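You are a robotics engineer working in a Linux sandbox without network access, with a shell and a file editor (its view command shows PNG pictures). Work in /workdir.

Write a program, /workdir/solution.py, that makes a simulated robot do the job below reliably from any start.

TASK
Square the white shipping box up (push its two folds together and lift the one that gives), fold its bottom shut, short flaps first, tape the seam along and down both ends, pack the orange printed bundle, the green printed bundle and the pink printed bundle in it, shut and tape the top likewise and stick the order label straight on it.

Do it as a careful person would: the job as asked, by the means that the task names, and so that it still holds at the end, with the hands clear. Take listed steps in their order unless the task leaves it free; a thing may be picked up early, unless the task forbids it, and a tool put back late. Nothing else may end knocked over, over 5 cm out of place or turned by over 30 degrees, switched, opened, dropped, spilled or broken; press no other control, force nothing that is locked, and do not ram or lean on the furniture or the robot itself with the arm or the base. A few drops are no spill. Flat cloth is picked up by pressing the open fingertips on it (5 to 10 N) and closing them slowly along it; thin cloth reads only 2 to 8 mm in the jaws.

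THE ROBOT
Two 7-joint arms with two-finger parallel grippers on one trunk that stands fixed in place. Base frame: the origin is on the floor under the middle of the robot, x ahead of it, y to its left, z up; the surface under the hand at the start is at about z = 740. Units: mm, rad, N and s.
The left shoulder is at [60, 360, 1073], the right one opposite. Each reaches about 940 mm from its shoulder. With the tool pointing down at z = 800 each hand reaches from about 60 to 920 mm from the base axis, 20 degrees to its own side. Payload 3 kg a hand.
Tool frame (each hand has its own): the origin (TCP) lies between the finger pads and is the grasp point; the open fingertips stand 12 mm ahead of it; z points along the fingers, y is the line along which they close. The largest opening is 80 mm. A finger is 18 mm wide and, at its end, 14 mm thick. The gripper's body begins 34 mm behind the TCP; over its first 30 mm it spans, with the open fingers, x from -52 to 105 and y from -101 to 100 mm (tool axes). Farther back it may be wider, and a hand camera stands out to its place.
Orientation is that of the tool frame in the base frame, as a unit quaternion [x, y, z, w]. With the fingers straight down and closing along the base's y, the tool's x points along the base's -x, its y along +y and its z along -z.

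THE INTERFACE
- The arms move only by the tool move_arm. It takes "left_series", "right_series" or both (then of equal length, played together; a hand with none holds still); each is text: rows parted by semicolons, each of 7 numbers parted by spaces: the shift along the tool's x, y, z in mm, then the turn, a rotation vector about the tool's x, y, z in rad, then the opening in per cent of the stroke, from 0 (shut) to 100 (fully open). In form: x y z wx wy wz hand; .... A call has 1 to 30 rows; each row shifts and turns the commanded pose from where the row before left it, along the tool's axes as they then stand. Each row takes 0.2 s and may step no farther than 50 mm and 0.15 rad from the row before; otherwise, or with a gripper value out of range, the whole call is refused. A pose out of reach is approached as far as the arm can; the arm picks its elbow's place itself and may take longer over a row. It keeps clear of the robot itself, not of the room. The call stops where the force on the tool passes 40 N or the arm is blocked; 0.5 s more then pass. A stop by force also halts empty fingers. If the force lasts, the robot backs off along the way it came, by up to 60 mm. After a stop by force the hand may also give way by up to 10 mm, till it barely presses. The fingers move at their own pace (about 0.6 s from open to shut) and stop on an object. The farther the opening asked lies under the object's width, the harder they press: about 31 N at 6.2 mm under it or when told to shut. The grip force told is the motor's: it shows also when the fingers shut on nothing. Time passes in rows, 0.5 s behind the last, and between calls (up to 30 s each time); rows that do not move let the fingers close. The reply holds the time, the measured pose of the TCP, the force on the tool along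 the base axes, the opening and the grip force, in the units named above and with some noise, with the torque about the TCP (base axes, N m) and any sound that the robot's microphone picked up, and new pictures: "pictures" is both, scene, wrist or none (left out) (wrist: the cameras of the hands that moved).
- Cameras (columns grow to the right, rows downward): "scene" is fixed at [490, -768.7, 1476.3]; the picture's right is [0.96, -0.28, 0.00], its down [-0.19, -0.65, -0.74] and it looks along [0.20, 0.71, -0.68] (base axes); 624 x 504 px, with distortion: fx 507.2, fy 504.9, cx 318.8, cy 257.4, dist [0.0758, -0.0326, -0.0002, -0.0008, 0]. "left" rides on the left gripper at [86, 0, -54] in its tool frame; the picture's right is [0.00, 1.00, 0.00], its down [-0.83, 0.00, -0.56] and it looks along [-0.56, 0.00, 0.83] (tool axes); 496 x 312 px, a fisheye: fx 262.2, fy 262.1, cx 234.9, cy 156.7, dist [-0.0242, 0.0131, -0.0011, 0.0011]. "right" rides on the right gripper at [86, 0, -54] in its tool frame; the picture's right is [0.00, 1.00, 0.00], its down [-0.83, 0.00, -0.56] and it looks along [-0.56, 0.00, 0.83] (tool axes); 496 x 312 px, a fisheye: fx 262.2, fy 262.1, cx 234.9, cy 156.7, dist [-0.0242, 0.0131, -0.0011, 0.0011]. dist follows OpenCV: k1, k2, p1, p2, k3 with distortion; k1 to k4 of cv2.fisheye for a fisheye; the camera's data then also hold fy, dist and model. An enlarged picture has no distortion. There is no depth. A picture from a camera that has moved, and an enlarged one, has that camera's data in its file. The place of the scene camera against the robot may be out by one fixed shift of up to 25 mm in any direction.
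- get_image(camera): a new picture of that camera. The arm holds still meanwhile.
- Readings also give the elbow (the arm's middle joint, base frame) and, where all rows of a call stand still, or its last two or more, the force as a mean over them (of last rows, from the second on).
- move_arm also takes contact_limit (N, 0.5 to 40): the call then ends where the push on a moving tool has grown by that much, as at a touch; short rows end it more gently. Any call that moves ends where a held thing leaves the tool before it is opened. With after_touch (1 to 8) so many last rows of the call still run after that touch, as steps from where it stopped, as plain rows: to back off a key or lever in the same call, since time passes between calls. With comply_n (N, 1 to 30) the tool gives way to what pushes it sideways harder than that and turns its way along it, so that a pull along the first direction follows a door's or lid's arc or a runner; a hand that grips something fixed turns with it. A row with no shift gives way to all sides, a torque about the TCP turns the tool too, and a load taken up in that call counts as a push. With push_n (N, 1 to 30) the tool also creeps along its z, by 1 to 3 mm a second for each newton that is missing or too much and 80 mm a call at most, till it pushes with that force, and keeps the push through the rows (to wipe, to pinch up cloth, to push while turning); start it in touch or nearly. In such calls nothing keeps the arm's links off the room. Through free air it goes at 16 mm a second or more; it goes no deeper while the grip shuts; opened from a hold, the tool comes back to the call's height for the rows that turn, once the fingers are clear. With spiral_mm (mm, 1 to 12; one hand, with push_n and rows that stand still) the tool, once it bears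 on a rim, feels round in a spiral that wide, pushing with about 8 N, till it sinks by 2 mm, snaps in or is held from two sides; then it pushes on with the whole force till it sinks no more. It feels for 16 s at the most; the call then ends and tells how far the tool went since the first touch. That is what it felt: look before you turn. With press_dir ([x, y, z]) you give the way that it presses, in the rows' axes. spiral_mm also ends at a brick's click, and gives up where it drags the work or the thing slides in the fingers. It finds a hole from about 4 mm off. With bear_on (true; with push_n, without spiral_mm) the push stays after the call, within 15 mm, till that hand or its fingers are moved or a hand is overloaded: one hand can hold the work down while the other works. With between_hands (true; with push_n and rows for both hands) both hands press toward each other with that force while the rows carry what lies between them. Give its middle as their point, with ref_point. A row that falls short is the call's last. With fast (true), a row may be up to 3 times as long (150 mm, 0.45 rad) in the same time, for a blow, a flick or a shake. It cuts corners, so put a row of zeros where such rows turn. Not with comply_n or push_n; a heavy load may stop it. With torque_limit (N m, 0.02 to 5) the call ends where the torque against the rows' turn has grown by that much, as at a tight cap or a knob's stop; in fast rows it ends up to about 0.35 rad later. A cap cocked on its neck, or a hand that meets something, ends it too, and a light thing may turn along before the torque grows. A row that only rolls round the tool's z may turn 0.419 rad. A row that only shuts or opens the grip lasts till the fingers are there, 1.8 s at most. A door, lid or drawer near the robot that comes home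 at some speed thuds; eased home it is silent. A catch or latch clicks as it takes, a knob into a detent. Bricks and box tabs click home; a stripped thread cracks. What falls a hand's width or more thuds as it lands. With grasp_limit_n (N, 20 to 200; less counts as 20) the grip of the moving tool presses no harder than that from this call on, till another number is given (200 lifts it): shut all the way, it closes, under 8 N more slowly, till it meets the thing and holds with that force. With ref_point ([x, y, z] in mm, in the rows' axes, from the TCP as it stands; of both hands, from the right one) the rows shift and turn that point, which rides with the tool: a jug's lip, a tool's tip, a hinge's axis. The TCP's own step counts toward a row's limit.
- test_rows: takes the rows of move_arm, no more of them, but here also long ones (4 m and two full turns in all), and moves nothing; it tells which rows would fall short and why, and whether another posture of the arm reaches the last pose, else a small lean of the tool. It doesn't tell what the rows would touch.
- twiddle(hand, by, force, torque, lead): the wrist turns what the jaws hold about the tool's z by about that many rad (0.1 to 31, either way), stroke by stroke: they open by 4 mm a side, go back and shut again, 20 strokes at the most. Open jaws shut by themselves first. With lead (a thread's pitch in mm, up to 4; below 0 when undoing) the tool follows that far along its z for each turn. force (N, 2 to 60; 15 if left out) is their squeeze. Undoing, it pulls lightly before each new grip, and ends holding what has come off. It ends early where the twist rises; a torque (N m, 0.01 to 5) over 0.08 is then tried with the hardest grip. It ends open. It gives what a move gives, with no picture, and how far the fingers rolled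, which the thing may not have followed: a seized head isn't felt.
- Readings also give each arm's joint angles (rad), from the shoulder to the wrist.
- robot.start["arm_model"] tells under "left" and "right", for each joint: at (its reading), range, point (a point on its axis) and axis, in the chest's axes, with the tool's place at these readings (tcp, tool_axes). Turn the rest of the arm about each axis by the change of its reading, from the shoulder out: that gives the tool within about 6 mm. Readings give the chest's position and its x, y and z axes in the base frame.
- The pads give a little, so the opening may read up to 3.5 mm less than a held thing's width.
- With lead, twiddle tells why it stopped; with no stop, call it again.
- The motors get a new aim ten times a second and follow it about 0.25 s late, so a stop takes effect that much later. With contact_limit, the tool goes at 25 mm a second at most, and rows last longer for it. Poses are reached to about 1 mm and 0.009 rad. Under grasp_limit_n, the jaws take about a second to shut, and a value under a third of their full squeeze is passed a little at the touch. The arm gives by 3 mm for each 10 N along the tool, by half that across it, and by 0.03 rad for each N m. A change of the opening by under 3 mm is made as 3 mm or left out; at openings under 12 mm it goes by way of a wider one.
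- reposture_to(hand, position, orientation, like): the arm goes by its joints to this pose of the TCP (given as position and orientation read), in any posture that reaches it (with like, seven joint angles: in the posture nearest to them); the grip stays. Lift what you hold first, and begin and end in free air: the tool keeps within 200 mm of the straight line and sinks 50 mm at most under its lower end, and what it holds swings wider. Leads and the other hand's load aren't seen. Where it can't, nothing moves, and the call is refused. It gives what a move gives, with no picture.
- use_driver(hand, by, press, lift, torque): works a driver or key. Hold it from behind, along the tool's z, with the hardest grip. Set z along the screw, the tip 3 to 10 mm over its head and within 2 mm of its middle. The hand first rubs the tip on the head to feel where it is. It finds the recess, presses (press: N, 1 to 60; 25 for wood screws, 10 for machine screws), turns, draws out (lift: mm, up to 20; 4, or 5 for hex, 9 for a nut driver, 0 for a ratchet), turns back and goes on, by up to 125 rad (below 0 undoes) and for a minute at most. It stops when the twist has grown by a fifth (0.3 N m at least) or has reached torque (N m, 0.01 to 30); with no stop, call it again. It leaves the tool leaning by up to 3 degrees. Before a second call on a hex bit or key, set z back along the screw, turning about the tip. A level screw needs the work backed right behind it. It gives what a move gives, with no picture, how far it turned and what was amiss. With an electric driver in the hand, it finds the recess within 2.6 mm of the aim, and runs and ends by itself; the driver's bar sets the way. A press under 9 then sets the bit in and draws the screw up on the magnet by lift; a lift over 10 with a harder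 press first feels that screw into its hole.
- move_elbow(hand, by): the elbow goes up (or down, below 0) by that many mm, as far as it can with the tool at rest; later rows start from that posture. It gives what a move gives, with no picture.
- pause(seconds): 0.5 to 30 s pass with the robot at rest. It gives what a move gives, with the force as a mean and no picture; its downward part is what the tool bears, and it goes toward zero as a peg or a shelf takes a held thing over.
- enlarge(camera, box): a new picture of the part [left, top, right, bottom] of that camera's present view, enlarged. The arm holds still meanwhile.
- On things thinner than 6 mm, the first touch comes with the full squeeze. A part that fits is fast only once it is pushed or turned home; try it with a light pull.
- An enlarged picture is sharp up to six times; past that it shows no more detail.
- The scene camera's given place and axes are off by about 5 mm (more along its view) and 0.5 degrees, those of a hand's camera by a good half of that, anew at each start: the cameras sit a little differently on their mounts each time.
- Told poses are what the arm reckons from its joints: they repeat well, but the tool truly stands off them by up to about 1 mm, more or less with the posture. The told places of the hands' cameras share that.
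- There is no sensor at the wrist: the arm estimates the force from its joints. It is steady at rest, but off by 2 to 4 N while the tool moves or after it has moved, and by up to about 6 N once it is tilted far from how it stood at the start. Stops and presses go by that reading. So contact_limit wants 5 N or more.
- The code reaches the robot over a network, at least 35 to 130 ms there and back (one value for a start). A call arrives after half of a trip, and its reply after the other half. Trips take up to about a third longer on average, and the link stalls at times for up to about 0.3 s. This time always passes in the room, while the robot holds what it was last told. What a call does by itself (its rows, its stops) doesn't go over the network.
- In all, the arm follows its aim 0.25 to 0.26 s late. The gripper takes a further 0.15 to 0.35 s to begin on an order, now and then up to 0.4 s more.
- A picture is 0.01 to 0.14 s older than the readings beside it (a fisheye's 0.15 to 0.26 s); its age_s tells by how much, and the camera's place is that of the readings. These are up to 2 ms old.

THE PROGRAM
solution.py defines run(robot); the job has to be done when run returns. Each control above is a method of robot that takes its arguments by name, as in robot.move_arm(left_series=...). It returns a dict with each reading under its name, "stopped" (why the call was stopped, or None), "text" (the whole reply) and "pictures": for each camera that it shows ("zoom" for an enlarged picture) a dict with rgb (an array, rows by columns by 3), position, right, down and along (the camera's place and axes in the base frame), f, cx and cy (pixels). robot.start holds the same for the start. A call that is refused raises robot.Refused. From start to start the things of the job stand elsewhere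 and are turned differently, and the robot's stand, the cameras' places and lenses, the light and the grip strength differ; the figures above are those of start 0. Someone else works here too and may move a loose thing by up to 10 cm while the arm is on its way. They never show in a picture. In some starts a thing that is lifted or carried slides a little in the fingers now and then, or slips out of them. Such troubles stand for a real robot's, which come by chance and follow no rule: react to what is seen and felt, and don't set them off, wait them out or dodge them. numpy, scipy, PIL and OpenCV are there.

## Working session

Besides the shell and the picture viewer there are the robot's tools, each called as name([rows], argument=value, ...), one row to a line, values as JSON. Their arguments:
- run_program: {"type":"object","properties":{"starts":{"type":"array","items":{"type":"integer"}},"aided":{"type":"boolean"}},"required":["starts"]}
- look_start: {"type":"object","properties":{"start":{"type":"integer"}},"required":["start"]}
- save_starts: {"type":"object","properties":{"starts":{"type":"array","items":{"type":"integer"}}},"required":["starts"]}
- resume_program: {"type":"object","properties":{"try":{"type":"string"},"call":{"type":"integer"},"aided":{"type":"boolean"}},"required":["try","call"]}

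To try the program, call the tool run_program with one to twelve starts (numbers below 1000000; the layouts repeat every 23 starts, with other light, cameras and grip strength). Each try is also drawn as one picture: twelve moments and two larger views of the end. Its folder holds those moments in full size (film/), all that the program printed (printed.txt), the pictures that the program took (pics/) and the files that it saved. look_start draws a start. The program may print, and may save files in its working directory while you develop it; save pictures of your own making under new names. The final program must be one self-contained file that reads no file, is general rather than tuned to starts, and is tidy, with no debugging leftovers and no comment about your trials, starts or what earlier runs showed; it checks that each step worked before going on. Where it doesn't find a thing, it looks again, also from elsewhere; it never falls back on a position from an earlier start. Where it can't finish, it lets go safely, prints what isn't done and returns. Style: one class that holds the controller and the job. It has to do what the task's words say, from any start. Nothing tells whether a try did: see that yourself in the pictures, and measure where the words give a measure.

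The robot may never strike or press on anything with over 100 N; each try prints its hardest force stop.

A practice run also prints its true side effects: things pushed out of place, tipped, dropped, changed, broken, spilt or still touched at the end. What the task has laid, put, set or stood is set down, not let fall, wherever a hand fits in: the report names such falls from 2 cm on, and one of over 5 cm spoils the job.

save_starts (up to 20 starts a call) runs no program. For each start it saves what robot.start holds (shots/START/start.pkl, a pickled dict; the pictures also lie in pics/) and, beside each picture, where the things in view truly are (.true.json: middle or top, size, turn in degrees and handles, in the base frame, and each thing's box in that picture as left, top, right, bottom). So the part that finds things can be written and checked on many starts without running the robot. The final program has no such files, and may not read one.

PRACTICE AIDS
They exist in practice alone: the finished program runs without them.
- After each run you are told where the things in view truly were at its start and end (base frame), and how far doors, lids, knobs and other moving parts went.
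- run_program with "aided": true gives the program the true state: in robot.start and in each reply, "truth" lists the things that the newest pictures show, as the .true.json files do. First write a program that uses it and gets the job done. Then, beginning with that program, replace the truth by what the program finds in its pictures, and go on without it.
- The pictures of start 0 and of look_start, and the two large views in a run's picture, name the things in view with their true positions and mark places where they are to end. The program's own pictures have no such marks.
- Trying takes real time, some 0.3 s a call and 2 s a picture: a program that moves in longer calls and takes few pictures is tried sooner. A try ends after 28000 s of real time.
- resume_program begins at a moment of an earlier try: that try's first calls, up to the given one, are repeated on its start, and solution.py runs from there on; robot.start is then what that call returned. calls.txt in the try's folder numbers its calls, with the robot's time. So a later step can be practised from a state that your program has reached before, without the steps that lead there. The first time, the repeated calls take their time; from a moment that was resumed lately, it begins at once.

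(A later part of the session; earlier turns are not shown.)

```bash
cd /workdir; cat src/b_vision.py src/d_look.py
```

```text
# ---------------------------------------------------------------- finding things
# A model is a list of features (tone, points, inward) in a thing's own axes. With
# inward given, the tone steps up across the points; with None, it is high at them.

def project(picture, points):
    """The columns and rows at which a hand's fisheye sees points."""
    view = np.array([picture['right'], picture['down'], picture['along']], np.float32)
    x, y, z = np.moveaxis((points - picture['position']).astype(np.float32) @ view.T, -1, 0)
    radius = np.hypot(x, y) + np.float32(1e-6)
    angle = np.arctan2(radius, z)
    scale = angle * np.polyval(np.float32([*picture['dist'][3::-1], 1.0]), angle * angle) / radius
    return picture['f'] * x * scale + picture['cx'], picture['fy'] * y * scale + picture['cy']


def tones(rgb):
    """Maps of a picture's brightness and colours, scaled so that 1 is a clear difference."""
    red, green, blue = np.log(cv2.GaussianBlur(rgb.astype(np.float32), (0, 0), 0.6) + 8.0).transpose(2, 0, 1)
    hues = {'orange': np.minimum(red - green, green - blue), 'pink': np.minimum(red - green, 3.0 * (blue - green) + 0.1),
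            'green': green - np.maximum(red, blue), 'red': red - green - np.abs(green - blue)}
    return {'light': red / 0.25, 'blue': (blue - red) / 0.2,
            'rim': cv2.morphologyEx(red - blue, cv2.MORPH_TOPHAT, np.ones((7, 7))) / 0.09 - 0.45,
            **{hue: np.maximum(level - 0.1, 0.0) / 0.2 for hue, level in hues.items()}}


def sample(picture, tone, points, spread=0):
    """A tone at points (rows, columns, 3), its peaks widened by spread pixels; NaN out of view."""
    maps = picture['tones']
    if spread and (tone, spread) not in maps:
        maps[tone, spread] = cv2.GaussianBlur(cv2.dilate(maps[tone], np.ones((2 * spread - 1,) * 2)), (0, 0), spread / 2)
    columns, rows = project(picture, points)
    return cv2.remap(maps[tone, spread] if spread else maps[tone], columns.astype(np.float32), rows.astype(np.float32),
                     cv2.INTER_LINEAR, borderMode=cv2.BORDER_CONSTANT, borderValue=np.nan)


def match(pictures, model, poses, width):
    """How well a model fits, from 0 to 1, at each pose (x, y, yaw, rise), to within width."""
    def placed(points):
        cosine, sine = cos(poses[:, 2:3]), sin(poses[:, 2:3])
        return np.stack([poses[:, :1] + cosine * points[:, 0] - sine * points[:, 1],
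                         poses[:, 1:2] + sine * points[:, 0] + cosine * points[:, 1], poses[:, 3:4] + points[:, 2]], -1)

    total = seen = 0.0
    for tone, points, inward in model:
        spots = [placed(points)] if inward is None else [placed(points + side * width * inward) for side in (1, -1)]
        for picture in pictures:
            if inward is None:
                level = sample(picture, tone, spots[0], max(1, round(width)))
            else:
                level = sample(picture, tone, spots[0]) - sample(picture, tone, spots[1])
            total, seen = total + np.nansum(np.tanh(level), 1), seen + np.isfinite(level).sum(1)
    return total / np.maximum(seen, sum(len(points) for _, points, _ in model))


def fit(pictures, build, guess, spans, step=8.0):
    """Search the poses (x, y, yaw, rise, shape) within spans of a guess; return the best and its match."""
    size = max(np.hypot(*points[:, :2].T).max() for _, points, _ in build(guess[4]))
    scale = np.array([1.0, 1.0, 70.0 / size, 1.0, 0.5])

    def grid(centre, counts, pace):
        lines = [value + pace * unit_step * np.arange(-count, count + 1)
                 for value, count, unit_step in zip(centre, counts, scale)]
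        return np.stack(np.meshgrid(*lines), -1).reshape(-1, 5)

    def scores(poses, width):
        result = np.zeros(len(poses))
        for shape in np.unique(poses[:, 4]):
            same = np.flatnonzero(poses[:, 4] == shape)
            for part in np.array_split(same, len(same) // 2000 + 1):
                result[part] = match(pictures, build(shape), poses[part].astype(np.float32), width)
        return result

    poses = grid(guess, np.round(np.array(spans) / scale / step).astype(int), step)
    rough, found = scores(poses, 0.9 * step), []
    for _ in range(4):
        pose = poses[np.argmax(rough)]
        rough[np.abs((poses - pose) / scale).max(1) < 2.1 * step] = -1.0
        for pace, width in (step / 2, 0.7 * step), (step / 4, 0.4 * step), (step / 8, step / 4), (step / 20, step / 4):
            for _ in range(6):
                near = grid(pose, np.sign(spans).astype(int), pace)
                before, pose = pose, near[np.argmax(scores(near, width))]
                if np.allclose(before, pose):
                    break
        found.append((pose, scores(pose[None], 0.4 * step)[0]))
    return max(found, key=lambda each: each[1])


def edge(tone, start, end, inward=None, count=10):
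    return tone, np.linspace(start, end, 2 * count + 1)[1::2], None if inward is None else unit(inward)


def sides(tone, half_long, half_wide, height, count, middle=(0.0, 0.0)):
    """The two edges along x of a level rectangle."""
    return [edge(tone, *([middle[0] + end * half_long, middle[1] + side * half_wide, height] for end in (-1, 1)), -side * Y, count)
            for side in (-1, 1)]


def ends(tone, half_long, half_wide, height, count, middle=(0.0, 0.0)):
    """The two edges along y of a level rectangle."""
    return [edge(tone, *([middle[0] + end * half_long, middle[1] + side * half_wide, height] for side in (-1, 1)), -end * X, count)
            for end in (-1, 1)]


def outline(tone, half_long, half_wide, height, count, middle=(0.0, 0.0)):
    return (sides(tone, half_long, half_wide, height, count, middle)
            + ends(tone, half_long, half_wide, height, count, middle))


def pads_model(opening):
    """The dark pads against the grey fingers, for a hand that points down with its camera behind."""
    features = []
    for side in -1, 1:
        tip, heel, far = np.array([[-8.0, 9.3, -11.5], [-8.0, 9.3, 4.0], [10.0, 9.3, 4.0]]) * [1, side, 1] + side * opening / 2 * Y
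        features += [edge('light', tip, heel, side * Y, 6), edge('light', heel, far, side * Y + Z, 6),
                     edge('light', tip, tip - 7.0 * side * Y, -Z, 4)]
    return features


def flat_model(_):
    return outline('light', (LONG + WIDE) / 2, FLAP + DEEP / 2, TABLE + 10.0, 14)


def sleeve_model(corner):
    """The top wall of the sleeve as it lies, and the end wall that leans away from the left hand."""
    slope, half = cos(corner) * X + sin(corner) * Z, (FLAP + DEEP / 2) * Y
    foot = (TABLE + 2 * CARD) * Z - (LONG + WIDE * cos(corner)) / 2 * X
    return (outline('light', LONG / 2, half[1], foot[2] + WIDE * slope[2], 12, (WIDE / 2 * slope[0], 0.0))
            + [edge('light', foot + side * half, foot + side * half + WIDE * slope, -side * Y, 6) for side in (-1, 1)]
            + [edge('light', foot - half, foot + half, slope, 8)])


def rims(height, corner, short):
    """The brown cut edges of flaps that stand upright."""
    across = (WIDE + CARD) / 2 * np.array([cos(corner), sin(corner), 0.0])
    pairs = [(side * across, 131.0 * X) for side in (-1, 1)] + [(end * 136.0 * X, 0.94 * across) for end in (-1, 1) if short]
    return [edge('rim', height * Z + middle - half, height * Z + middle + half, count=14) for middle, half in pairs]


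def upturned_model(corner):
    return rims(CREASES['bottom'][1] + FLAP, corner, True)


def half_shut_model(_):
    """Upside down, with the short flaps folded in."""
    flaps = [ends('light', FLAP / 2, 50.0, CREASES['bottom'][0], 7, (end * (LONG - FLAP) / 2, 0.0)) for end in (-1, 1)]
    return rims(CREASES['bottom'][1] + FLAP, 90.0, False) + flaps[0] + flaps[1]


def upright_model(_):
    return rims(CREASES['top'][1] + FLAP, 90.0, True)


def spread_model(angle):
    """Upright, with the long flaps bent out by an angle."""
    features = []
    for side in -1, 1:
        out, crease = sin(angle) * side * Y + cos(angle) * Z, side * (WIDE + CARD) / 2 * Y + CREASES['top'][1] * Z
        for start in crease, crease + FLAP * out:
            features.append(edge('light', start - 125.0 * X, start + 125.0 * X, out if start is crease else -out))
        features += [edge('light', crease + 133.0 * end * X, crease + 133.0 * end * X + FLAP * out, -end * X, 7) for end in (-1, 1)]
    return features


def shut_model(height):
    """The white top on either side of the tape."""
    return (sides('light', 130.0, HALF_WIDE - 1.0, height, 12)
            + ends('light', 136.0, 22.0, height, 6, (0.0, -56.0)) + ends('light', 136.0, 22.0, height, 6, (0.0, 56.0)))


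def packed_model(colour, height, _):
    """A bundle's coloured end caps."""
    caps = [outline(colour, 8.6, BUNDLE[1] / 2, height, 3, (end * 114.0, 0.0)) for end in (-1, 1)]
    return caps[0] + caps[1]


def held_model(colour, middle, pitch):
    """A bundle about the point where it is held, its far end tipped down by pitch."""
    features = packed_model(colour, BUNDLE[2] / 2, None) + sides('light', 40.0, BUNDLE[1] / 2, BUNDLE[2] / 2, 6, (40.0, 0.0))
    return [(tone, (points + middle) @ turn(Y, pitch).T, turn(Y, pitch) @ inward) for tone, points, inward in features]


def bundle_model(colour, height, _):
    return packed_model(colour, height, _) + sides('light', 100.0, BUNDLE[1] / 2, height, 6)


def gun_model(_):
    """The red handle and the red hub of the roll."""
    around = np.array([turn(Z, angle) @ X for angle in range(0, 360, 18)])
    return sides('red', 55.0, 11.5, 774.0, 10, (5.0, 0.0)) + [('red', [131.0, 26.0, 793.0] + 35.5 * around, -around)]


def label_model(_):
    return outline('light', LABEL[0] / 2, LABEL[1] / 2, LABEL_HEIGHT, 8)


def table_model(_):
    return [edge('blue', [0.0, -600.0, TABLE], [0.0, 600.0, TABLE], X, 80)]


def tape_model(height):
    return [edge('orange', [-130.0, aside, height], [130.0, aside, height], count=13) for aside in (-12.0, 12.0)]


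# The states of the box: model, its shape and the shape's span, least match, and the hands' height for a look.
STATES = {
    'flat': (flat_model, 0.0, 0.0, 0.6, 1030.0),
    'sleeve': (sleeve_model, 72.0, 30.0, 0.45, 1100.0),
    'upturned': (upturned_model, 90.0, 20.0, 0.33, 1170.0),
    'half shut': (half_shut_model, 0.0, 0.0, 0.55, 1170.0),
    'bottom shut': (shut_model, CREASES['bottom'][1] + CARD / 2, 0.0, 0.6, 1100.0),
    'upright': (upright_model, 0.0, 0.0, 0.33, 1090.0),
    'spread': (spread_model, 78.0, 12.0, 0.55, 1090.0),
    'top shut': (shut_model, CREASES['top'][1] + CARD / 2, 0.0, 0.65, 1020.0),
}
# The things on the table: model, least match, and the middle and spans of where they may lie.
THINGS = {
    'gun': (gun_model, 0.55, (700.0, -340.0, 0.0), (180.0, 240.0, 45.0)),
    'label': (label_model, 0.5, (800.0, -520.0, 0.0), (220.0, 220.0, 45.0)),
    **{colour: (partial(bundle_model, colour, TABLE + BUNDLE[2]), 0.4, (770.0, 230.0, 0.0), (230.0, 470.0, 90.0))
       for colour in COLOURS},
}



    # ------------------------------------------------------------ looking

    def look(self, *hands):
        """Take new pictures with these hands."""
        self.pictures = []
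        for hand in hands or HANDS:
            picture = self.note(self.robot.get_image(camera=hand))['pictures'][hand]
            place = picture['position'] + self.mounts[hand] @ [picture['right'], picture['down'], picture['along']]
            self.pictures.append({**picture, 'position': place, 'tones': tones(picture['rgb'])})

    def find(self, model, spot, spans, step=8.0, shape=(0.0, 0.0)):
        """Fit a model to the last pictures; return its spot, its shape and how well it matches."""
        pose, quality = fit(self.pictures, model, [*spot, 0.0, shape[0]], [*spans, 0.0, shape[1]], step)
        return pose[:3], pose[4], quality

    def calibrate(self, hand):
        """Find how the camera sits on its mount from where it sees the open fingers."""
        self.look(hand)
        place, rotation = self.pose(hand)
        guess = [*place[:2], bearing(-rotation[:, 0]), place[2], self.width(hand)]
        pose, quality = fit(self.pictures, pads_model, guess, [10.0, 10.0, 0.0, 10.0, 0.0], 2.0)
        if quality > 0.7:
            self.mounts[hand] += [self.pictures[0][axis] @ (place - pose[[0, 1, 3]]) for axis in ('right', 'down', 'along')]

    def search(self, *names):
        """Look over the whole table, from one place after another, until these things are found."""
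        missing = list(names)
        for ahead, aside, height in (520.0, 300.0, 1130.0), (620.0, 180.0, 1080.0), (600.0, 450.0, 1060.0):
            self.travel(height, *(([ahead, SIDE[hand] * aside, height], downward(-X)) for hand in HANDS), settle=1)
            self.look()
            for name in list(missing):
                model, least, middle, spans = THINGS[name]
                spot, _, quality = self.find(model, middle, spans)
                if quality >= least:
                    self.things[name] = spot
                    missing.remove(name)
            if not missing:
                return
        raise RuntimeError('not found: ' + ', '.join(missing))

    def survey(self):
        """Find the table's edge and everything on the table."""
        for hand in HANDS:
            self.calibrate(hand)
        self.go_home()
        self.search(*THINGS)
        self.table_edge = self.find(table_model, (550.0, 0.0, 0.0), (90.0, 0.0, 0.0))[0][0]
        self.box = self.find(flat_model, (720.0, 0.0, -90.0), (130.0, 220.0, 28.0), 12.0)[0]
        self.look_at_box('flat')

    def look_at(self, name, hand, height):
        """Find a thing on the table anew from right above it, following it if it has been moved."""
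        model, least, _, spans = THINGS[name]
        for _ in range(4):
            guess = self.things[name]
            self.peer(hand, axes(guess)[0] + 50.0 * (name == 'gun') * X, height)
            self.look(hand)
            spot, _, quality = self.find(model, guess, (120.0, 120.0, spans[2]))
            if quality < least:
                self.go_home(hand)
                self.search(name)
                continue
            self.things[name] = spot
            if np.linalg.norm((spot - guess)[:2]) < 40.0:
                return
        raise RuntimeError('not found: ' + name)

    def look_at_box(self, *states):
        """Find the box from above, and which of these states it is in."""
        height, wider = max(STATES[state][4] for state in states), 0.0
        for _ in range(4):
            centre, u, n = axes(self.box)
            side, apart = (-u, 160.0) if self.box[2] < -55.0 else (n, 85.0)
            self.hover(centre, side, apart + 20.0 * wider, min(1190.0, height + 40.0 * wider))
            self.look()
            found = []
            for state in states:
                model, *shape, least, _ = STATES[state]
                spans = np.array([110.0, 110.0, 16.0]) + wider * np.array([30.0, 30.0, 12.0])
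                spot, corner, quality = self.find(model, self.box, spans, 10.0, shape)
                if quality >= least:
                    found.append((quality, state, spot, corner))
            if not found:
                wider += 1.0
                continue
            _, self.state, self.box, self.corner = max(found, key=lambda each: each[0])
            if np.linalg.norm(self.box[:2] - centre[:2]) < 50.0:
                return
        raise RuntimeError('the box is not seen as ' + ' or '.join(states))

    def sees_box(self, state, otherwise):
        self.look_at_box(state, otherwise)
        return self.state == state

    def look_at_held_flaps(self, end):
        """See that the long flaps lie shut under the left hand, and where the box now stands."""
        centre, u, n = axes(self.box, CREASES[end][1] + 190.0)
        self.move(right=(centre + 55.0 * u - 85.0 * n, downward(-n)), settle=1)
        self.look('right')
        spot, _, quality = self.find(shut_model, self.box, (25.0, 25.0, 8.0), 6.0, (CREASES[end][1] + CARD / 2, 0.0))
        self.log('held flaps', quality, spot - self.box)
        if quality < 0.45:
            raise RuntimeError('the long flaps are not shut')
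        self.box = spot

    def sees_tape(self, end):
        quality = self.find(tape_model, self.box, (0.0, 12.0, 4.0), 4.0, (CREASES[end][1] + CARD / 2, 0.0))[2]
        self.log('tape', quality)
        return quality > 0.75

    def sees_packed(self, colour):
        self.look_at_box('spread')
        model = partial(packed_model, colour, FLOOR + BUNDLE[2])
        spot, _, quality = self.find(model, self.box, (30.0, 60.0, 12.0), 6.0, (0.0, 0.0))
        self.log('packed', quality)
        self.look_into_box(colour)
        return quality > 0.35

    def look_at_held_bundle(self, hand, colour):
        """Let the other hand see how the bundle sits in the fingers, and where the box stands under it."""
        watcher = HANDS[hand == 'left']
        centre, _, n = axes(self.box, 1130.0)
        out = SIDE[watcher] * n
        self.travel(1130.0, **{watcher: (centre + 215.0 * out, downward(out, 12.0))}, settle=1)
        self.look(watcher)
        spot, _, quality = self.find(spread_model, self.box, (110.0, 110.0, 16.0), 10.0, (self.corner, 0.0))
        self.log('box', quality, spot - self.box)
        if quality > 0.5 and np.linalg.norm((spot - self.box)[:2]) > 6.0:
            self.box = spot
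        (place, rotation), picture = self.pose(hand), self.pictures[0]
        middle, lying = self.held[0] @ self.held[1], rotation @ self.held[1]
        seen = {**picture, 'position': (picture['position'] - place) @ lying,
                **{axis: picture[axis] @ lying for axis in ('right', 'down', 'along')}}
        (along, *_, pitch), quality = fit([seen], partial(held_model, colour, middle), [0.0, 0.0, 0.0, 0.0, 10.0],
                                          (36.0, 0.0, 0.0, 0.0, 24.0), 6.0)
        self.log('held', quality, along, pitch)
        if quality < 0.22:
            raise RuntimeError('the %s bundle is not seen in the hand' % colour)
        self.held = self.held[1] @ (turn(Y, pitch) @ middle + along * X), self.held[1] @ turn(Y, pitch)
```

```bash
cd /workdir; sed -n 1,370p src/e_job.py
```

```text
    # ------------------------------------------------------------ squaring up

    def place_for_flat(self):
        def merit(spot):
            way = [self.box + (spot - self.box) * part for part in np.linspace(0.1, 1.0, 10)]
            room = min(clearance(spot, 215.0, 70.0, self.things), 55.0)
            return room + 3 * min(10.0, *(clearance(on, 215.0, 126.0, self.things) for on in way)) - abs(spot[1] - 20.0) / 10
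        return max((np.array([self.table_edge + 77.0, y, -90.0]) for y in np.arange(-180.0, 160.0, 5.0)), key=merit)

    def lay_out(self):
        """Slide the flat box under two fingertips to where both folds are free."""
        def press(hand, spot, height):
            centre, u, _ = axes(spot, height)
            return resting(centre - SIDE[hand] * 120.0 * u, Z, downward(-SIDE[hand] * u))

        for _ in range(4):
            goal = self.place_for_flat()
            if np.all(np.abs(self.box - goal) < [12.0, 20.0, 3.0]):
                return
            self.travel(900.0, *(press(hand, self.box, 770.0) for hand in HANDS))
            self.both(press, [(self.box, 770.0)])
            self.both(press, [(self.box, TABLE + 4.0)], step=5.0, settle=2)
            self.both(press, [(goal, TABLE + 4.0)], step=8.0, swing=2.0, settle=1)
            self.both(press, [(goal, 770.0)], step=10.0)
            self.box = goal
            self.look_at_box('flat')
        raise RuntimeError('the flat box does not slide into place')

    def open_flat(self):
        """Push the folds together, lift the one that gives and bend the creases past square."""
        self.lay_out()
        centre, u, n = axes(self.box, TABLE + 3.0)
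        hinge = centre - (WIDE - LONG) / 2 * u

        def on_fold(hand, long_up, short_up, squeeze, lean=0.0, slide=0.0, lift=0.0):
            pivot = hinge + slide * u + lift * Z
            short = cos(short_up) * u + sin(short_up) * Z
            folds = {'left': pivot + LONG * (sin(long_up) * Z - cos(long_up) * u), 'right': pivot + WIDE * short}
            inward = SIDE[hand] * unit(folds['right'] - folds['left'])
            spread = long_up + short_up
            point = folds[hand] + (squeeze - 1.2 * CARD * sin(spread / 2)) * inward
            if hand == 'left':
                rotation, above_tip = downward(-u, lean), 1.0
                point = point + np.interp(spread, [60, 100], [0, 8]) * short
            else:
                rotation, above_tip = downward(u, np.interp(spread, [100, 142], [0, 13])), 4.0
            return point + rotation @ [FINGER_HALF, 0.0, above_tip - TIP], rotation, 0.0

        self.both(on_fold, [(0, 2, -9, 0, 0, 120), (0, 2, -9, 0, 0, 30)])
        self.both(on_fold, [(0, 2, -9)], step=8.0)
        self.both(on_fold, [(0, 2, 10)], step=3.0, settle=1)
        self.both(on_fold, [(0, 6, 10), (0, 12, 9), (0, 20, 6), (4, 22, 6)], step=4.0)
        self.both(on_fold, [(10, 30, 3), (15, 35, 3), (25, 45, 3, 10, 10), (35, 55, 3, 20, 25), (42, 65, 3, 28, 35),
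                            (46, 74, 3, 35, 35), (50, 80, 3, 40, 35), (55, 87, 3, 47, 35)], step=8.0, settle=1)
        self.trace('open130')
        self.wait(30)
        self.both(on_fold, [(49, 84, 2, 41, 35), (42, 81, 2, 35, 35), (30, 77, 2, 28, 35), (20, 73, 2, 20, 35),
                            (10, 69, 2, 12, 35), (1, 65, 2, 8, 35)], step=8.0, settle=1)
        self.trace('down')
        self.move(left=shifted(self.aim['left'], -14 * u), right=on_fold('right', 1, 65, -12, 0, 35), step=4.0)
        self.move(left=shifted(self.aim['left'], 200 * Z - 10 * u),
                  right=shifted(self.aim['right'], 30 * u + 150 * Z), step=20.0)
        self.trace('free')
        self.box = np.array([*(hinge - 70.0 * u)[:2], self.box[2]])

    @staticmethod
    def clamp(point, outward, axis, roll, tilt):
        """Open fingertips against a wall; at roll 0 the camera is up and the wrist raised by tilt."""
        rotation = turn(axis, roll) @ frame(-cos(tilt) * outward - sin(tilt) * Z, Z)
        return point - rotation @ [FINGER_HALF * np.clip(tilt / 7.0, -1, 1), 0.0, TIP], rotation, 75.0

    def unclamp(self):
        """Lower the box between the hands until it stands, and part them."""
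        self.move(*(shifted(self.aim[hand], -150.0 * Z) for hand in HANDS), step=5.0, contact_limit=8, may_stop=True)
        self.move(*(shifted(self.aim[hand], 40.0 * SIDE[hand] * Y) for hand in HANDS), step=5.0, may_stop=True)

    def stand_up(self):
        """Take the lying sleeve between both hands and stand it on its top flaps."""
        centre, u, n = axes(self.box)
        start = centre + 80.0 * (1 / sin(self.corner) - 1) * cos(self.corner) * u
        goal = np.array([self.table_edge + 97.0, np.clip(-10.0, centre[1] - 60.0, centre[1] + 60.0), self.box[2]])
        end = axes(goal)[0] + 32.0 * n

        def on_end(hand, part, apart, lift=0.0):
            height = 129.0 * sin(90 * part) + 112.0 * cos(90 * part) + 12.0 * min(1, 8 * part, 8 * (1 - part))
            middle = start + (end - start) * part + (TABLE + 2.0 + height + lift) * Z
            return self.clamp(middle - SIDE[hand] * apart * u, -SIDE[hand] * u, -u, 90 * part - 60, 25.0)

        for hand in HANDS:
            self.rise(1100.0, hand)
            self.repose(hand, on_end(hand, 0, 260.0, 270.0), 'tip')
        self.both(on_end, [(0, 200.0, 60.0), (0, 180.0)], step=30.0)
        self.trace('near')
        for apart in 144.0, 139.0, 135.0, 132.0, 129.0:
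            self.both(on_end, [(0, apart)], step=4.0, settle=1)
            if max(np.linalg.norm(self.force(hand)) for hand in HANDS) > 27.0:
                break
        self.log('squeezed', apart, self.force('left'))
        self.put_down = self.unclamp
        self.both(on_end, [(part, apart) for part in np.linspace(0, 1, 17)], settle=1)
        self.put_down = None
        self.trace('up')
        self.both(on_end, [(1, 165.0)], step=4.0)
        self.both(on_end, [(1, 240.0, 150.0)])
        self.box = goal
        self.go_home()

    def on_long_flap(self, hand, spot, corner, height, opening):
        """The waypoint for pinching a long flap of the upturned box from above."""
        centre, u, n = axes(spot, height)
        across = sin(corner) * n + cos(corner) * u
        return centre + SIDE[hand] * ((WIDE / 2 + CARD / 2) * across - 90.0 * u), downward(-SIDE[hand] * u, 10.0), opening

    def take_long_flaps(self, corner):
        spot = self.box
        self.move(*(shifted(self.aim[hand], (1040.0 - self.aim[hand][0][2]) * Z) for hand in HANDS))
        self.travel(1040.0, *(self.on_long_flap(hand, spot, corner, 1040.0, 50.0) for hand in HANDS))
        self.both(self.on_long_flap, [(spot, corner, 1010.0, 50.0)])
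        self.both(self.on_long_flap, [(spot, corner, 974.0, 50.0)], step=5.0, contact_limit=12)
        self.grip(0.0, *HANDS)
        self.trace('pinched')
        if min(map(self.width, HANDS)) < 0.8:
            raise RuntimeError('the long flaps are not in the fingers')
        self.both(self.on_long_flap, [(spot, corner, 984.0, 0.0)], step=5.0)

    def leave_long_flaps(self):
        self.move(*(shifted(self.aim[hand], -10.0 * Z) for hand in HANDS), step=5.0, settle=1)
        self.grip(60.0, *HANDS)
        self.rise(1040.0, step=25.0)

    def square(self):
        """Shear the standing box by its long flaps until it stays square by itself."""
        def shear(*corners):
            self.both(self.on_long_flap, [(self.box, corner, 984.0, 0.0) for corner in np.linspace(*corners, 8)],
                      step=8.0, settle=1)

        for attempt in range(4):
            if abs(self.corner - 90.0) < 3.0:
                return
            farthest = 132.0 if attempt and self.corner < 90.0 else self.corner
            self.take_long_flaps(self.corner)
            shear(self.corner, farthest)
            self.wait(30 if attempt else 1)
            shear(farthest, 90.0)
            self.leave_long_flaps()
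            self.look_at_box('upturned')
        raise RuntimeError('the box does not stay square')

    # ------------------------------------------------------------ folding

    def fold_short_bottom(self):
        """Press both short flaps far into the upturned box, so that they stay shut."""
        self.square()
        centre, u, n = axes(self.box, CREASES['bottom'][0])

        def on_flap(hand, inward, up):
            point = centre - SIDE[hand] * (LONG / 2 - inward + 40.0) * u + up * Z
            return point + TIP * Z, downward(-n), 100.0

        self.travel(1040.0, *(on_flap(hand, -26, 50) for hand in HANDS))
        self.both(on_flap, [(-26, 50)])
        self.both(on_flap, [(8, 45), (20, 25), (22, 0), (19, -20), (15, -36)], step=6.0, settle=1)
        self.trace('fold')
        self.wait(30)
        self.both(on_flap, [(22, 0), (20, 60), (10, 150)], step=12.0)

    def place_for_box(self):
        """Where the right arm can tape both ends and the hands have room at the gun and the bundles."""
        def cost(spot):
            crowding = (max(0.0, 18.0 - clearance(spot, HALF_LONG, HALF_WIDE, self.things))
                        + max(0.0, self.things['gun'][1] + 243.0 - spot[1]))
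            return sum(self.grasp_for(colour, spot)[0] for colour in COLOURS) + 8 * crowding + abs(spot[1] + 70.0) / 5

        x = np.clip(655.0, self.table_edge + 110.0, self.table_edge + 130.0)
        return min((np.array([x, y, bearing([x, y] - SHOULDER['right'][:2]) - 41.0]) for y in np.arange(-140.0, 41.0, 10.0)),
                   key=cost)

    def carry_box(self):
        """Carry the upturned box by its long flaps to where the rest of the job is done."""
        def carry():
            self.take_long_flaps(90.0)
            self.put_down = self.leave_long_flaps
            self.both(self.on_long_flap, [(spot, 90.0, 984.0, 0.0) for spot in np.linspace(self.box, goal, 15)], step=20.0)
            self.box = goal.copy()
            self.release()

        def arrived():
            self.look_at_box('half shut')
            return np.all(np.abs(self.box - goal) < [12.0, 15.0, 4.0])

        goal = self.place_for_box()
        self.persist(carry, arrived)

    def behind_long_flap(self, hand, end, shut, reach, lean, gap=0.0):
        """Shut fingers on a long flap's outside, reach mm from its crease; shut is 0 upright, 90 closed."""
        centre, u, n = axes(self.box, CREASES[end][1])
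        out = SIDE[hand] * n
        rotation = downward(out, lean)
        crease = centre + (WIDE / 2 + CARD / 2) * out + 45.0 * u
        flap, normal = cos(shut) * Z - sin(shut) * out, sin(shut) * Z + cos(shut) * out
        if shut < -lean:
            edge = crease + FLAP * flap + (CARD / 2 + gap) * rotation[:, 0]
            return edge + rotation @ [FINGER_HALF, 0.0, FLAP - reach - TIP], rotation, 0.0
        return resting(crease + reach * flap + (CARD / 2 + gap) * normal, normal, rotation)

    def fold_long_bottom(self):
        def on_flap(hand, *stage):
            return self.behind_long_flap(hand, 'bottom', *stage)

        self.travel(1040.0, *(on_flap(hand, 0, 62, 15, 18) for hand in HANDS))
        self.both(on_flap, [(0, 62, 15, 14)], step=30.0)
        self.both(on_flap, [(shut, np.interp(shut, [45, 90], [62, 48]), 15 + shut / 9, -shut / 45)
                            for shut in range(0, 91, 10)], step=6.0, settle=1)
        self.trace('closed')
        self.wait(30)
        self.take_over_flaps('bottom')

    def on_seam(self, end, along, aside, swivel, lean, gap, opening):
        """The left hand's waypoint for holding the shut flaps; swivel 0 has the wrist aside, 90 at the near end."""
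        centre, u, n = axes(self.box, CREASES[end][1] + CARD / 2 + gap)
        return resting(centre + along * u + aside * n, Z, downward(turn(Z, swivel) @ n, lean), opening)

    def take_over_flaps(self, end):
        """Set the left hand astride the seam's near end, so that it holds both flaps and frees the right."""
        def astride(shut, gap=0.0):
            return self.on_seam(end, -112, 58 * (1 - sin(shut)), 90, 8, 58 * cos(shut) + gap, 60)

        self.move(right=self.behind_long_flap('right', end, 90, 48, 25, -6), step=3.0)
        self.move(left=[self.behind_long_flap('left', end, shut, 50, 25, 3) for shut in (75, 60, 45, 30, 15)]
                  + [self.behind_long_flap('left', end, 10, 110, 25, 20)], step=10.0)
        self.trace('let up')
        self.move(left=[shifted(astride(0, 60), 60 * axes(self.box)[2]), astride(0, 40), astride(10)], step=25.0)
        self.move(left=[astride(shut) for shut in range(20, 81, 10)] + [astride(90, -7)], step=5.0, settle=1)
        self.trace('astride')
        self.move(right=shifted(self.aim['right'], 60 * Z), step=15.0)
        self.trace('held')
        self.look_at_held_flaps(end)

    def fold_top(self):
        """Fold the short flaps in; the right hand keeps them down till a long flap lies over them."""
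        centre, u, n = axes(self.box, CREASES['top'][0])

        def on_short(hand, inward, up):
            point = centre - SIDE[hand] * (LONG / 2 - inward - FINGER_HALF) * u + up * Z
            return resting(point, Z, reaching(hand, point + TIP * Z, downward(-u))[1])

        def on_long(hand, *stage):
            return self.behind_long_flap(hand, 'top', *stage)

        def over_shorts(height):
            return centre - 25.0 * n + (height - centre[2] + TIP) * Z, downward(-n), 0.0

        self.travel(970.0, *(on_short(hand, -38, 100) for hand in HANDS))
        self.both(on_short, [(-38, 100)])
        self.both(on_short, [(-38, 61)], step=5.0, contact_limit=10)
        self.trace('beside')
        self.both(on_short, [(0, 58), (16, 42), (22, 15), (22, -19)], step=6.0, settle=1)
        self.trace('shorts')
        self.wait(30)
        self.both(on_short, [(22, 0), (20, 60), (10, 120)], step=12.0)
        self.look_at_box('spread')
        self.travel(950.0, left=on_long('left', -79, 66, 25, 20), right=over_shorts(900.0))
        self.move(right=over_shorts(830.0))
        self.move(right=over_shorts(778.0), step=5.0, settle=1, contact_limit=15, may_stop=True)
        self.trace('clamp')
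        raising = [(shut, 66, 25, -1) for shut in range(-79, 1, 10)]
        self.move(left=on_long('left', -79, 66, 25, 15), step=20.0)
        self.move(left=[on_long('left', *stage) for stage in raising]
                  + [on_long('left', shut, 62, 25 + shut / 2, -1) for shut in range(10, 41, 10)], step=6.0, settle=1)
        self.trace('p40')
        self.move(right=[over_shorts(900.0), shifted(over_shorts(960.0), -100.0 * n)], step=15.0)
        self.move(left=[on_long('left', shut, 78 - 0.4 * shut, 57 - 0.3 * shut, -2) for shut in range(50, 91, 10)],
                  step=6.0, settle=1)
        self.trace('p90')
        self.move(right=[shifted(on_long('right', -79, 66, 25, 20), 100.0 * Z), on_long('right', -79, 66, 25, 15)], step=20.0)
        self.move(right=[on_long('right', *stage) for stage in raising]
                  + [on_long('right', shut, np.interp(shut, [40, 90], [62, 48]), 25, -2) for shut in range(10, 91, 10)],
                  step=6.0, settle=1)
        self.trace('q90')
        self.wait(30)
        self.take_over_flaps('top')

    # ------------------------------------------------------------ taping

    def on_gun(self, lift, opening=None):
        centre, u, _ = axes(self.things['gun'], GUN_HEIGHT + lift)
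        return centre + turn(Z, bearing(u)) @ GUN_GRIP, downward(-u, GUN_LEAN), opening

    def gun_route(self):
        """The way from the lying gun to where it hangs head down by the box; the jaws stay level."""
        centre, u, n = axes(self.box, 1150.0)
        start, end = self.on_gun(300.0), centre + 147.0 * u - 96.0 * n
        route = [self.on_gun(20.0), start]
        for part, yawed, pitch in (0.3, 0.35, 0), (0.6, 0.7, 0), (0.8, 0.9, 15), (1, 1, 35), (1, 1, 90):
            yaw = (1 - yawed) * self.things['gun'][2] + yawed * (self.box[2] - 90.0)
            route.append((start[0] + (end - start[0]) * part, turn(Z, yaw) @ turn(Y, pitch) @ downward(-X, GUN_LEAN)))
        return route

    def make_room_at_gun(self):
        """If the label feeder is in the hand's way, slide the gun a little by the top of its handle."""
        centre, u, _ = axes(self.things['gun'])
        shifts = [distance * turn(Z, angle) @ u for distance in range(0, 40, 4) for angle in (90, 120, 150, 180)]
        feeder = {'label': self.things['label']}
        shift = next((shift for shift in shifts
                      if clearance([*(centre + 48.0 * u + shift)[:2], bearing(u)], 33.0, 101.0, feeder) > 3.0), None)
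        if shift is None:
            raise RuntimeError('there is no room for the hand at the tape gun')
        if not shift.any():
            return
        top = self.on_gun(18.0)[0], downward(-u), 70.0
        self.travel(900.0, right=top)
        self.move(right=shifted(top, 40.0 * Z))
        self.move(right=top, step=8.0, settle=1)
        self.grip(0.0, 'right')
        self.move(right=shifted(top[:2], shift + 2.0 * unit(shift)), step=4.0, settle=1, may_stop=True)
        self.grip(70.0, 'right')
        self.things['gun'][:2] += shift[:2]
        self.look_at('gun', 'right', 1030.0)

    def grip_gun(self):
        """Shut the right hand on the gun's handle; tell whether it is in the fingers."""
        self.look_at('gun', 'right', 1030.0)
        self.make_room_at_gun()
        self.travel(900.0, right=self.on_gun(0.0, 70.0))
        self.move(right=self.on_gun(50.0), settle=1)
        self.look('right')
        if not self.move(right=self.on_gun(0.0), step=5.0, settle=1, contact_limit=12, may_stop=True):
            return False
        self.trace('at gun', False)
        self.grip(0.0, 'right')
        in_hand = downward(-X, GUN_LEAN).T
        self.held = in_hand @ (ROLLER - GUN_GRIP), in_hand
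        return self.holds('right', GUN_HANDLE)

    def fetch_gun(self):
        """Bring the gun over the box, anew if it slips; the left hand keeps the flaps down."""
        hold, place = self.aim['left'], None
        for _ in range(4):
            self.go_home('right')
            self.move(left=hold, step=3.0)
            if self.grip_gun():
                place = self.things['gun'].copy() if place is None else place
                self.put_down = partial(self.return_gun, place)
                if self.move(right=self.gun_route(), step=15.0, swing=5.0, settle=1, may_stop=True):
                    self.true_up('right')
                    return
                self.release()
            self.move(left=hold, right=(None, None, 70.0), settle=4, may_stop=True)
        raise RuntimeError('the tape gun does not stay in the hand')

    def return_gun(self, place):
        """Lay the gun, if it is still in the hand, where it was taken from."""
        self.things['gun'] = place.copy()
        route = self.gun_route()[::-1]
        for attempt in range(3):
            if not self.holds('right', GUN_HANDLE):
                break
            nearest = np.argmin([Rotation.from_matrix(self.aim['right'][1].T @ stage[1]).magnitude() for stage in route])
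            self.rise(1060.0, 'right', step=15.0, may_stop=True)
            if attempt:
                self.repose('right', self.on_gun(340.0), 'home')
            if self.move(right=route[-2 if attempt else nearest:], step=15.0, swing=5.0, may_stop=True):
                self.move(right=self.on_gun(0.0), step=4.0, settle=1, may_stop=True)
                break
        self.grip(70.0, 'right')
        self.held = None
        self.rise(900.0, 'right', step=25.0)

    def with_gun(self, end, along, up, lean=0.0):
        """The waypoint that puts the roller's axis over the seam; lean tips the handle toward the robot."""
```

```bash
cd /workdir; sed -n 370,710p src/e_job.py
```

```text
        """The waypoint that puts the roller's axis over the seam; lean tips the handle toward the robot."""
        centre, u, n = axes(self.box, CREASES[end][1] + CARD / 2)
        rotation = turn(n, -lean) @ frame(-n, -Z) @ self.held[1].T
        return centre + along * u + up * Z - rotation @ self.held[0], rotation

    def roller_along(self):
        """Where along the seam the roller stands, by the pose that the arm tells."""
        (place, rotation), (centre, u, _) = self.pose('right'), axes(self.box)
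        return (place + rotation @ self.held[0] - centre) @ u

    def feel_wall(self, end, along, up, lean):
        """Bring the roller toward an end wall until the arm gives; return where along the seam it stands."""
        outward = np.sign(along)
        for _ in range(8):
            self.move(right=self.with_gun(end, along, up, lean), step=3.0, settle=2)
            stands = self.roller_along()
            if (stands - along) * outward > 2.4:
                return stands
            along = stands - 3.5 * outward
        raise RuntimeError('the tape gun does not meet the box')

    def start_tape(self, end, push):
        """Stick the tape low on the far end and roll it over the edge; return the roller's height on top."""
        face = HALF_LONG + ROLLER_RADIUS
        lean = next((lean for lean in range(-24, 0, 2)
                     if stretch('right', self.with_gun(end, face + 15, -TAPE_END, lean)) < REACH), 0)
        low = max(-TAPE_END, -42.0 + 0.85 * lean)
        self.move(right=[self.with_gun(end, face + 15, 30), self.with_gun(end, face + 15, low, lean)], step=15.0, swing=5.0)
        self.move(right=self.with_gun(end, face + 5, low, lean), step=5.0)
        stands = self.feel_wall(end, face, low, lean)
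        self.log('far wall', stands - face, lean)
        self.box[:2] += (stands - face) * axes(self.box)[1][:2]
        self.move(right=self.with_gun(end, face - push, low, lean), step=3.0, settle=2)
        self.trace('wall')
        self.move(right=[self.with_gun(end, face - push, -18, lean), self.with_gun(end, face - 6, -6, lean)], step=4.0)
        self.trace('wall top ' + self.heard, False)
        over_edge = [self.with_gun(end, HALF_LONG + np.interp(up, [0, 60], [7, 10]) * cos(up),
                                   -3 + np.interp(up, [0, 90], [10, 14]) * sin(up), lean * (1 - up / 90))
                     for up in range(15, 91, 15)]
        self.move(right=over_edge + [self.with_gun(end, HALF_LONG - 26, up) for up in (9, 15)], step=3.0, swing=3.0, settle=2)
        free = self.force('right')[2]
        for height in np.arange(13.5, 3.0, -1.5):
            self.move(right=self.with_gun(end, HALF_LONG - 26, height), settle=2)
            if self.force('right')[2] - free > 7.0:
                break
        self.log('top', height)
        return height

    def tape(self, end):
        """Run one strip up the far end, along the seam and down the near end, and cut it."""
        self.fetch_gun()
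        self.look_at_held_gun(end)
        for push in 11.0, 16.0, 20.0:
            self.heard = ''
            height = self.start_tape(end, push)
            self.move(right=self.with_gun(end, 75, height, -6), step=8.0, swing=2.0)
            if 'rip' in self.heard:
                break
            self.move(right=self.with_gun(end, 75, 30, -6), step=8.0)
        else:
            raise RuntimeError('the tape does not stick')
        if self.roller_along() > 95.0:
            raise RuntimeError('the roller is caught on the box')
        self.trace('middle')
        self.hold_taped_part(end)
        self.move(right=[self.with_gun(end, along, height - lean / 25, lean)
                         for along, lean in ((0, 0), (-40, 10), (-80, 25), (-120, 40), (-HALF_LONG, 45))], step=8.0)
        self.trace('edge')
        self.move(right=[self.with_gun(end, -HALF_LONG - 13 * sin(over), height - 13.5 + 13 * cos(over), 52)
                         for over in range(15, 91, 15)] + [self.with_gun(end, -HALF_LONG - 13.5, height - 20, 52)], step=3.0)
        stands = self.feel_wall(end, -HALF_LONG - 11, height - 20, 52)
        self.log('near wall', stands + HALF_LONG + ROLLER_RADIUS)
        low = height - 10 - TAPE_END
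        self.move(right=[self.with_gun(end, stands + 5.5, up, 52) for up in (height - 21, low)], step=4.0, settle=1)
        self.trace('down')
        self.heard = ''
        for lean in range(45, 24, -5):
            blade = max(ROLLER_RADIUS, 26 * cos(lean) - 11 * sin(lean))
            self.move(right=self.with_gun(end, stands + 3.5 + ROLLER_RADIUS - blade, low, lean), step=5.0, swing=2.0, settle=1)
            self.trace('cut%d' % lean)
            if 'snap' in self.heard:
                break
        else:
            raise RuntimeError('the tape is not cut')
        self.log('cut at', lean)
        self.move(right=self.with_gun(end, stands - 50, low, lean), step=5.0)
        self.leave_box_top()
        self.move(right=[self.with_gun(end, stands - 50, 60, lean), self.with_gun(end, -100, 70, 15)], step=15.0, swing=5.0)
        self.release()
        self.look_at_box(end + ' shut')
        if not self.sees_tape(end):
            raise RuntimeError('the tape is not seen along the seam')

    def hold_taped_part(self, end):
        """Take the left hand out of the gun's way and hold the box behind the roller."""
        _, u, n = axes(self.box)
        beside = self.on_seam(end, 10, 58, 0, 35, 30, 20)
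        self.move(left=[shifted(self.aim['left'], 30 * Z), shifted(self.aim['left'], 60 * Z + 200 * n),
                        shifted(beside, 140 * n + 40 * Z), beside])
        self.move(left=self.on_seam(end, 10, 58, 0, 35, -7, 20), step=6.0, settle=1)
        self.trace('rehold')

    def leave_box_top(self):
        self.move(left=[shifted(self.aim['left'], 30 * Z), shifted(self.aim['left'], 100 * Z + 150 * Y - 30 * X)], step=25.0)
        self.go_home('left')

    # ------------------------------------------------------------ packing

    def turn_over(self):
        """Take the box between both hands and roll it onto its taped bottom."""
        centre, u, n = axes(self.box)

        def on_wall(hand, height, apart, part, back=0.0):
            point = centre + height * Z + SIDE[hand] * apart * n - back * X
            return self.clamp(point, SIDE[hand] * n, n, 180 * (part - 1), 58 * part - 22)

        for hand in HANDS:
            self.rise(1100.0, hand)
            self.repose(hand, on_wall(hand, 1130.0, 200.0, 0, 70.0), 'turn')
        self.both(on_wall, [(970.0, 140.0, 0), (853.0, 100.0, 0)], step=30.0)
        self.both(on_wall, [(853.0, HALF_WIDE - 6, 0)], step=4.0, settle=2)
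        self.trace('squeezed')
        self.put_down = self.unclamp
        self.both(on_wall, [(935.0, HALF_WIDE - 6, 0)], step=10.0)
        self.both(on_wall, [(935.0, HALF_WIDE - 6, part) for part in np.linspace(0, 1, 33)])
        self.both(on_wall, [(808.0, HALF_WIDE - 6, 1)], step=10.0, settle=1)
        self.both(on_wall, [(800.0, HALF_WIDE - 6, 1)], step=3.0, settle=2)
        self.put_down = None
        self.trace('over')
        self.both(on_wall, [(800.0, 100.0, 1)], step=4.0)
        self.both(on_wall, [(950.0, 200.0, 1)])
        self.go_home()

    def spread(self):
        """Bend the long top flaps outward, to give the hand room."""
        centre, u, n = axes(self.box, CREASES['top'][1])

        def on_flap(hand, outward, up, lean=0.0):
            rotation = downward(SIDE[hand] * n, lean)
            return centre + SIDE[hand] * (WIDE / 2 + CARD / 2 + outward) * n + up * Z - TIP * rotation[:, 2], rotation, 0.0

        self.travel(970.0, *(on_flap(hand, -22, 120, 15) for hand in HANDS))
        self.both(on_flap, [(-22, 58, 15)], step=20.0)
        self.both(on_flap, [(-5, 58, 12), (15, 52, 8), (30, 38, 4), (38, 18), (36, 0), (32, -18), (27, -32)],
                  step=6.0, settle=3)
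        self.trace('spread')
        self.both(on_flap, [(36, 0), (38, 70), (60, 130)], step=10.0)

    def grasp_for(self, colour, box):
        """Choose a hand, an end of the bundle and a lean; return their cost, the hand, its pose and the bundle's in it."""
        spot, choices = self.things[colour], []
        others = {name: where for name, where in self.things.items() if name != colour}
        for hand, flip, (pitch, roll, off_centre) in product(HANDS, (0.0, 180.0), GRASPS):
            centre, far, _ = axes([*spot[:2], spot[2] + flip], TABLE + 12.0)
            tip, rotation = centre - off_centre * far, turn(far, roll) @ downward(far, pitch, -far)
            place, rotation = reaching(hand, tip - TIP * rotation[:, 2], rotation)
            lift = max(0.0, np.abs(rotation[2, :2]) @ [FINGER_HALF, 42.0] - 9.0)
            grip = place + lift * Z, rotation
            lying = rotation.T @ frame(np.cross(rotation[:, 1], far), far)
            held = lying @ [off_centre, 0.0, 2.0 - lift] + TIP * Z, lying
            joint, lean = last_joint(hand, grip), np.degrees(np.arccos(-rotation[2, 2]))
            faults = [stretch(hand, grip) - REACH - 6.0, joint - 105.0, -200.0 - joint, lean - 18.0,
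                      4.0 - clearance([*tip[:2], spot[2]], FINGER_HALF, 42.0, others),
                      (10.0 - hand_clearance(grip, {'box': box, 'label': self.things['label']})) / 2]
            cost = lean + off_centre / 3 + 10 * (hand == 'right') + stretch(hand, grip) / 100 + 5 * np.maximum(faults, 0.0).sum()
            choices.append((cost, hand, grip, held))
        return min(choices, key=lambda choice: choice[0])

    def pick_bundle(self, colour):
        """Lift a bundle off the table; return the hand that has it."""
        nearer = 'left' if self.things[colour][1] > 0.0 else 'right'
        self.go_home()
        self.look_at(colour, nearer, 1000.0)
        _, hand, grip, held = self.grasp_for(colour, self.box)
        if hand != nearer:
            self.go_home(nearer)
        self.travel(960.0, **{hand: (*grip, 70.0)})
        self.move(**{hand: shifted(grip, 30.0 * Z)}, step=30.0, settle=1)
        self.move(**{hand: grip}, step=5.0, settle=1, contact_limit=10)
        self.grip(0.0, hand)
        self.trace('gripped')
        if not self.holds(hand, BUNDLE[1]):
            raise RuntimeError('the %s bundle is not in the fingers' % colour)
        self.held, self.put_down = held, partial(self.return_bundle, hand, grip)
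        self.move(**{hand: shifted(grip, 30.0 * Z)}, step=8.0)
        self.rise(990.0, hand, step=20.0)
        return hand

    def return_bundle(self, hand, grip):
        """Lay the bundle, if it is still in the hand, where it was taken from."""
        if self.holds(hand, BUNDLE[1]):
            self.travel(990.0, **{hand: grip}, step=20.0, swing=5.0)
            self.move(**{hand: shifted(grip, 60.0 * Z)}, step=20.0)
            self.move(**{hand: grip}, step=5.0, contact_limit=8, may_stop=True)

    def with_bundle(self, aside, height, roll):
        """The waypoint that has the held bundle's middle over the box, its far end a little down."""
        centre, u, n = axes(self.box, height)
        rotation = turn(u, roll) @ turn(n, 9.0) @ frame(Z, u) @ self.held[1].T
        return centre + aside * n - rotation @ self.held[0], rotation

    def lay_in(self, colour):
        """Lay a bundle in the box; the second one also nudges the first against the wall."""
        enter, leave, roll = {'orange': (40, 40, 8), 'green': (-8, 8, 0), 'pink': (-40, -40, -8)}[colour]
        hand = self.pick_bundle(colour)
        self.travel(990.0, **{hand: self.with_bundle(enter, 960.0, roll)}, step=20.0, swing=5.0, settle=1)
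        self.look_at_held_bundle(hand, colour)
        self.move(**{hand: self.with_bundle(enter, 950.0, roll)}, step=12.0, swing=4.0)
        self.move(**{hand: self.with_bundle(enter, 815.0, roll)}, step=12.0)
        self.move(**{hand: self.with_bundle(enter, 775.0, roll)}, step=4.0, contact_limit=5, may_stop=True)
        if leave != enter:
            self.move(**{hand: [shifted(self.aim[hand], 3.0 * Z + aside * axes(self.box)[2]) for aside in (0, leave - enter)]},
                      step=3.0, settle=1)
        self.trace('low')
        self.grip(60.0, hand)
        self.held = self.put_down = None
        self.rise(990.0, hand, step=20.0)
        self.trace('out')

    def pack(self, colour):
        self.persist(partial(self.lay_in, colour), partial(self.sees_packed, colour))
        del self.things[colour]

    # ------------------------------------------------------------ labelling

    @staticmethod
    def with_label(point, forward, pitch, opening):
        """Fingers pointing forward and down by pitch, closing from above and below."""
        return point, frame(cos(pitch) * forward - sin(pitch) * Z, np.cross(Z, forward)), opening

    def peel_label(self):
        self.look_at('label', 'right', 1020.0)
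        centre, forward, _ = axes(self.things['label'], LABEL_HEIGHT)
        bar = centre - 36.0 * forward

        def at_bar(back, up, pitch, opening):
            return self.with_label(bar + up * Z - back * (cos(32) * forward - sin(32) * Z), forward, pitch, opening)

        self.travel(950.0, right=at_bar(130, 80, 90, 50.0))
        self.move(right=[at_bar(98, 22, 32, 50.0), at_bar(48, 2, 32, 50.0)], step=25.0, swing=5.0)
        self.move(right=at_bar(18, 2, 32, 50.0), step=4.0, settle=1)
        self.grip(0.0, 'right')
        self.move(right=at_bar(22, 20, 32, 0.0), step=3.0)
        self.move(right=at_bar(18, 122, 32, 0.0), step=5.0)
        self.move(right=at_bar(70, 190, 45, 0.0), step=15.0, swing=5.0)
        self.trace('peeled')

    def stick_label(self):
        """Lay the label along one flap from its far edge, let go, and rub it down."""
        self.go_home('left')
        self.peel_label()
        centre, u, n = axes(self.box, CREASES['top'][1] + CARD / 2)
        centre = centre - 38.0 * n

        def over_box(along, up, pitch, opening=0.0):
            return self.with_label(centre + along * u + up * Z, u, pitch, opening)

        self.move(right=[over_box(-15, 180, 45), over_box(-7, 120, 45)], step=15.0, swing=4.0, settle=3)
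        self.look_at_held_label()
        self.move(right=over_box(-7, 86, 45), step=3.0, settle=2)
        self.move(right=[over_box(57 - 105.5 * cos(angle), 105.5 * sin(angle), pitch)
                         for angle, pitch in ((45, 46), (35, 50), (25, 56), (18, 62))], step=4.0, settle=2)
        self.trace('laid')
        self.grip(25.0, 'right')
        self.move(right=[over_box(-60, 33, 70, 25.0), over_box(-80, 38, 80, 25.0)], step=3.0)
        self.move(right=over_box(-90, 100, 90, 0.0), step=8.0)
        self.trace('let go')
        pats = [resting(centre + along * u + up * Z, Z, downward(n), 0.0)
                for along in range(42, -43, -28) for up in (12, -3, -3, 12)]
        self.move(right=[shifted(pats[0], 40.0 * Z), pats[0]], step=20.0)
        self.move(right=pats[1:], step=8.0)
        self.trace('rubbed')
        self.go_home()
        self.look_at_box('top shut')
        self.look_at_label()
        self.go_home()

    # ------------------------------------------------------------ the job

    def release(self):
        """Put down what is being carried."""
        put_down, self.put_down = self.put_down, None
        if put_down:
            put_down()

    def let_go(self):
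        """Put down what is being carried, open the hands and take them out of the way."""
        self.release()
        self.held = None
        self.move(*((None, None, max(60.0, self.opening[hand])) for hand in HANDS), settle=4, may_stop=True)
        self.go_home()

    def persist(self, step, is_done):
        """Try a step until it is seen to be done, letting go after a mishap."""
        trouble = 'it has no effect'
        for _ in range(4):
            try:
                step()
            except RuntimeError as error:
                trouble = str(error)
                self.log('\n  RETRY', step, error)
                self.let_go()
            if is_done():
                return
        raise RuntimeError(trouble)

    def advance(self, step, result):
        """Try a step until the box is seen in the state that it leads to."""
        self.persist(step, partial(self.sees_box, result, self.state))

    def steps(self):
        return [('find the things', self.survey),
                ('open the flat box', partial(self.advance, self.open_flat, 'sleeve')),
                ('stand it bottom up', partial(self.advance, self.stand_up, 'upturned')),
                ('fold the short bottom flaps', partial(self.advance, self.fold_short_bottom, 'half shut')),
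                ('carry it to its place', self.carry_box),
                ('fold the long bottom flaps', self.fold_long_bottom),
                ('tape the bottom', partial(self.tape, 'bottom')),
                ('turn it over', partial(self.advance, self.turn_over, 'upright')),
                ('spread the top flaps', partial(self.advance, self.spread, 'spread')),
                *(('pack the %s bundle' % colour, partial(self.pack, colour)) for colour in COLOURS),
                ('fold the top', self.fold_top),
                ('tape the top', partial(self.tape, 'top')),
                ('stick the label on', self.stick_label)]

    def work(self):
        steps = self.steps()
        for index, (name, step) in enumerate(steps):
            try:
                step()
            except (RuntimeError, self.robot.Refused) as error:
                print('Could not %s: %s.' % (name, error))
                print('Not done:', ', '.join(left for left, _ in steps[index:]) + '.')
                with suppress(RuntimeError, self.robot.Refused):
                    self.let_go()
                return
        print('The box is packed, taped and labelled.')
```

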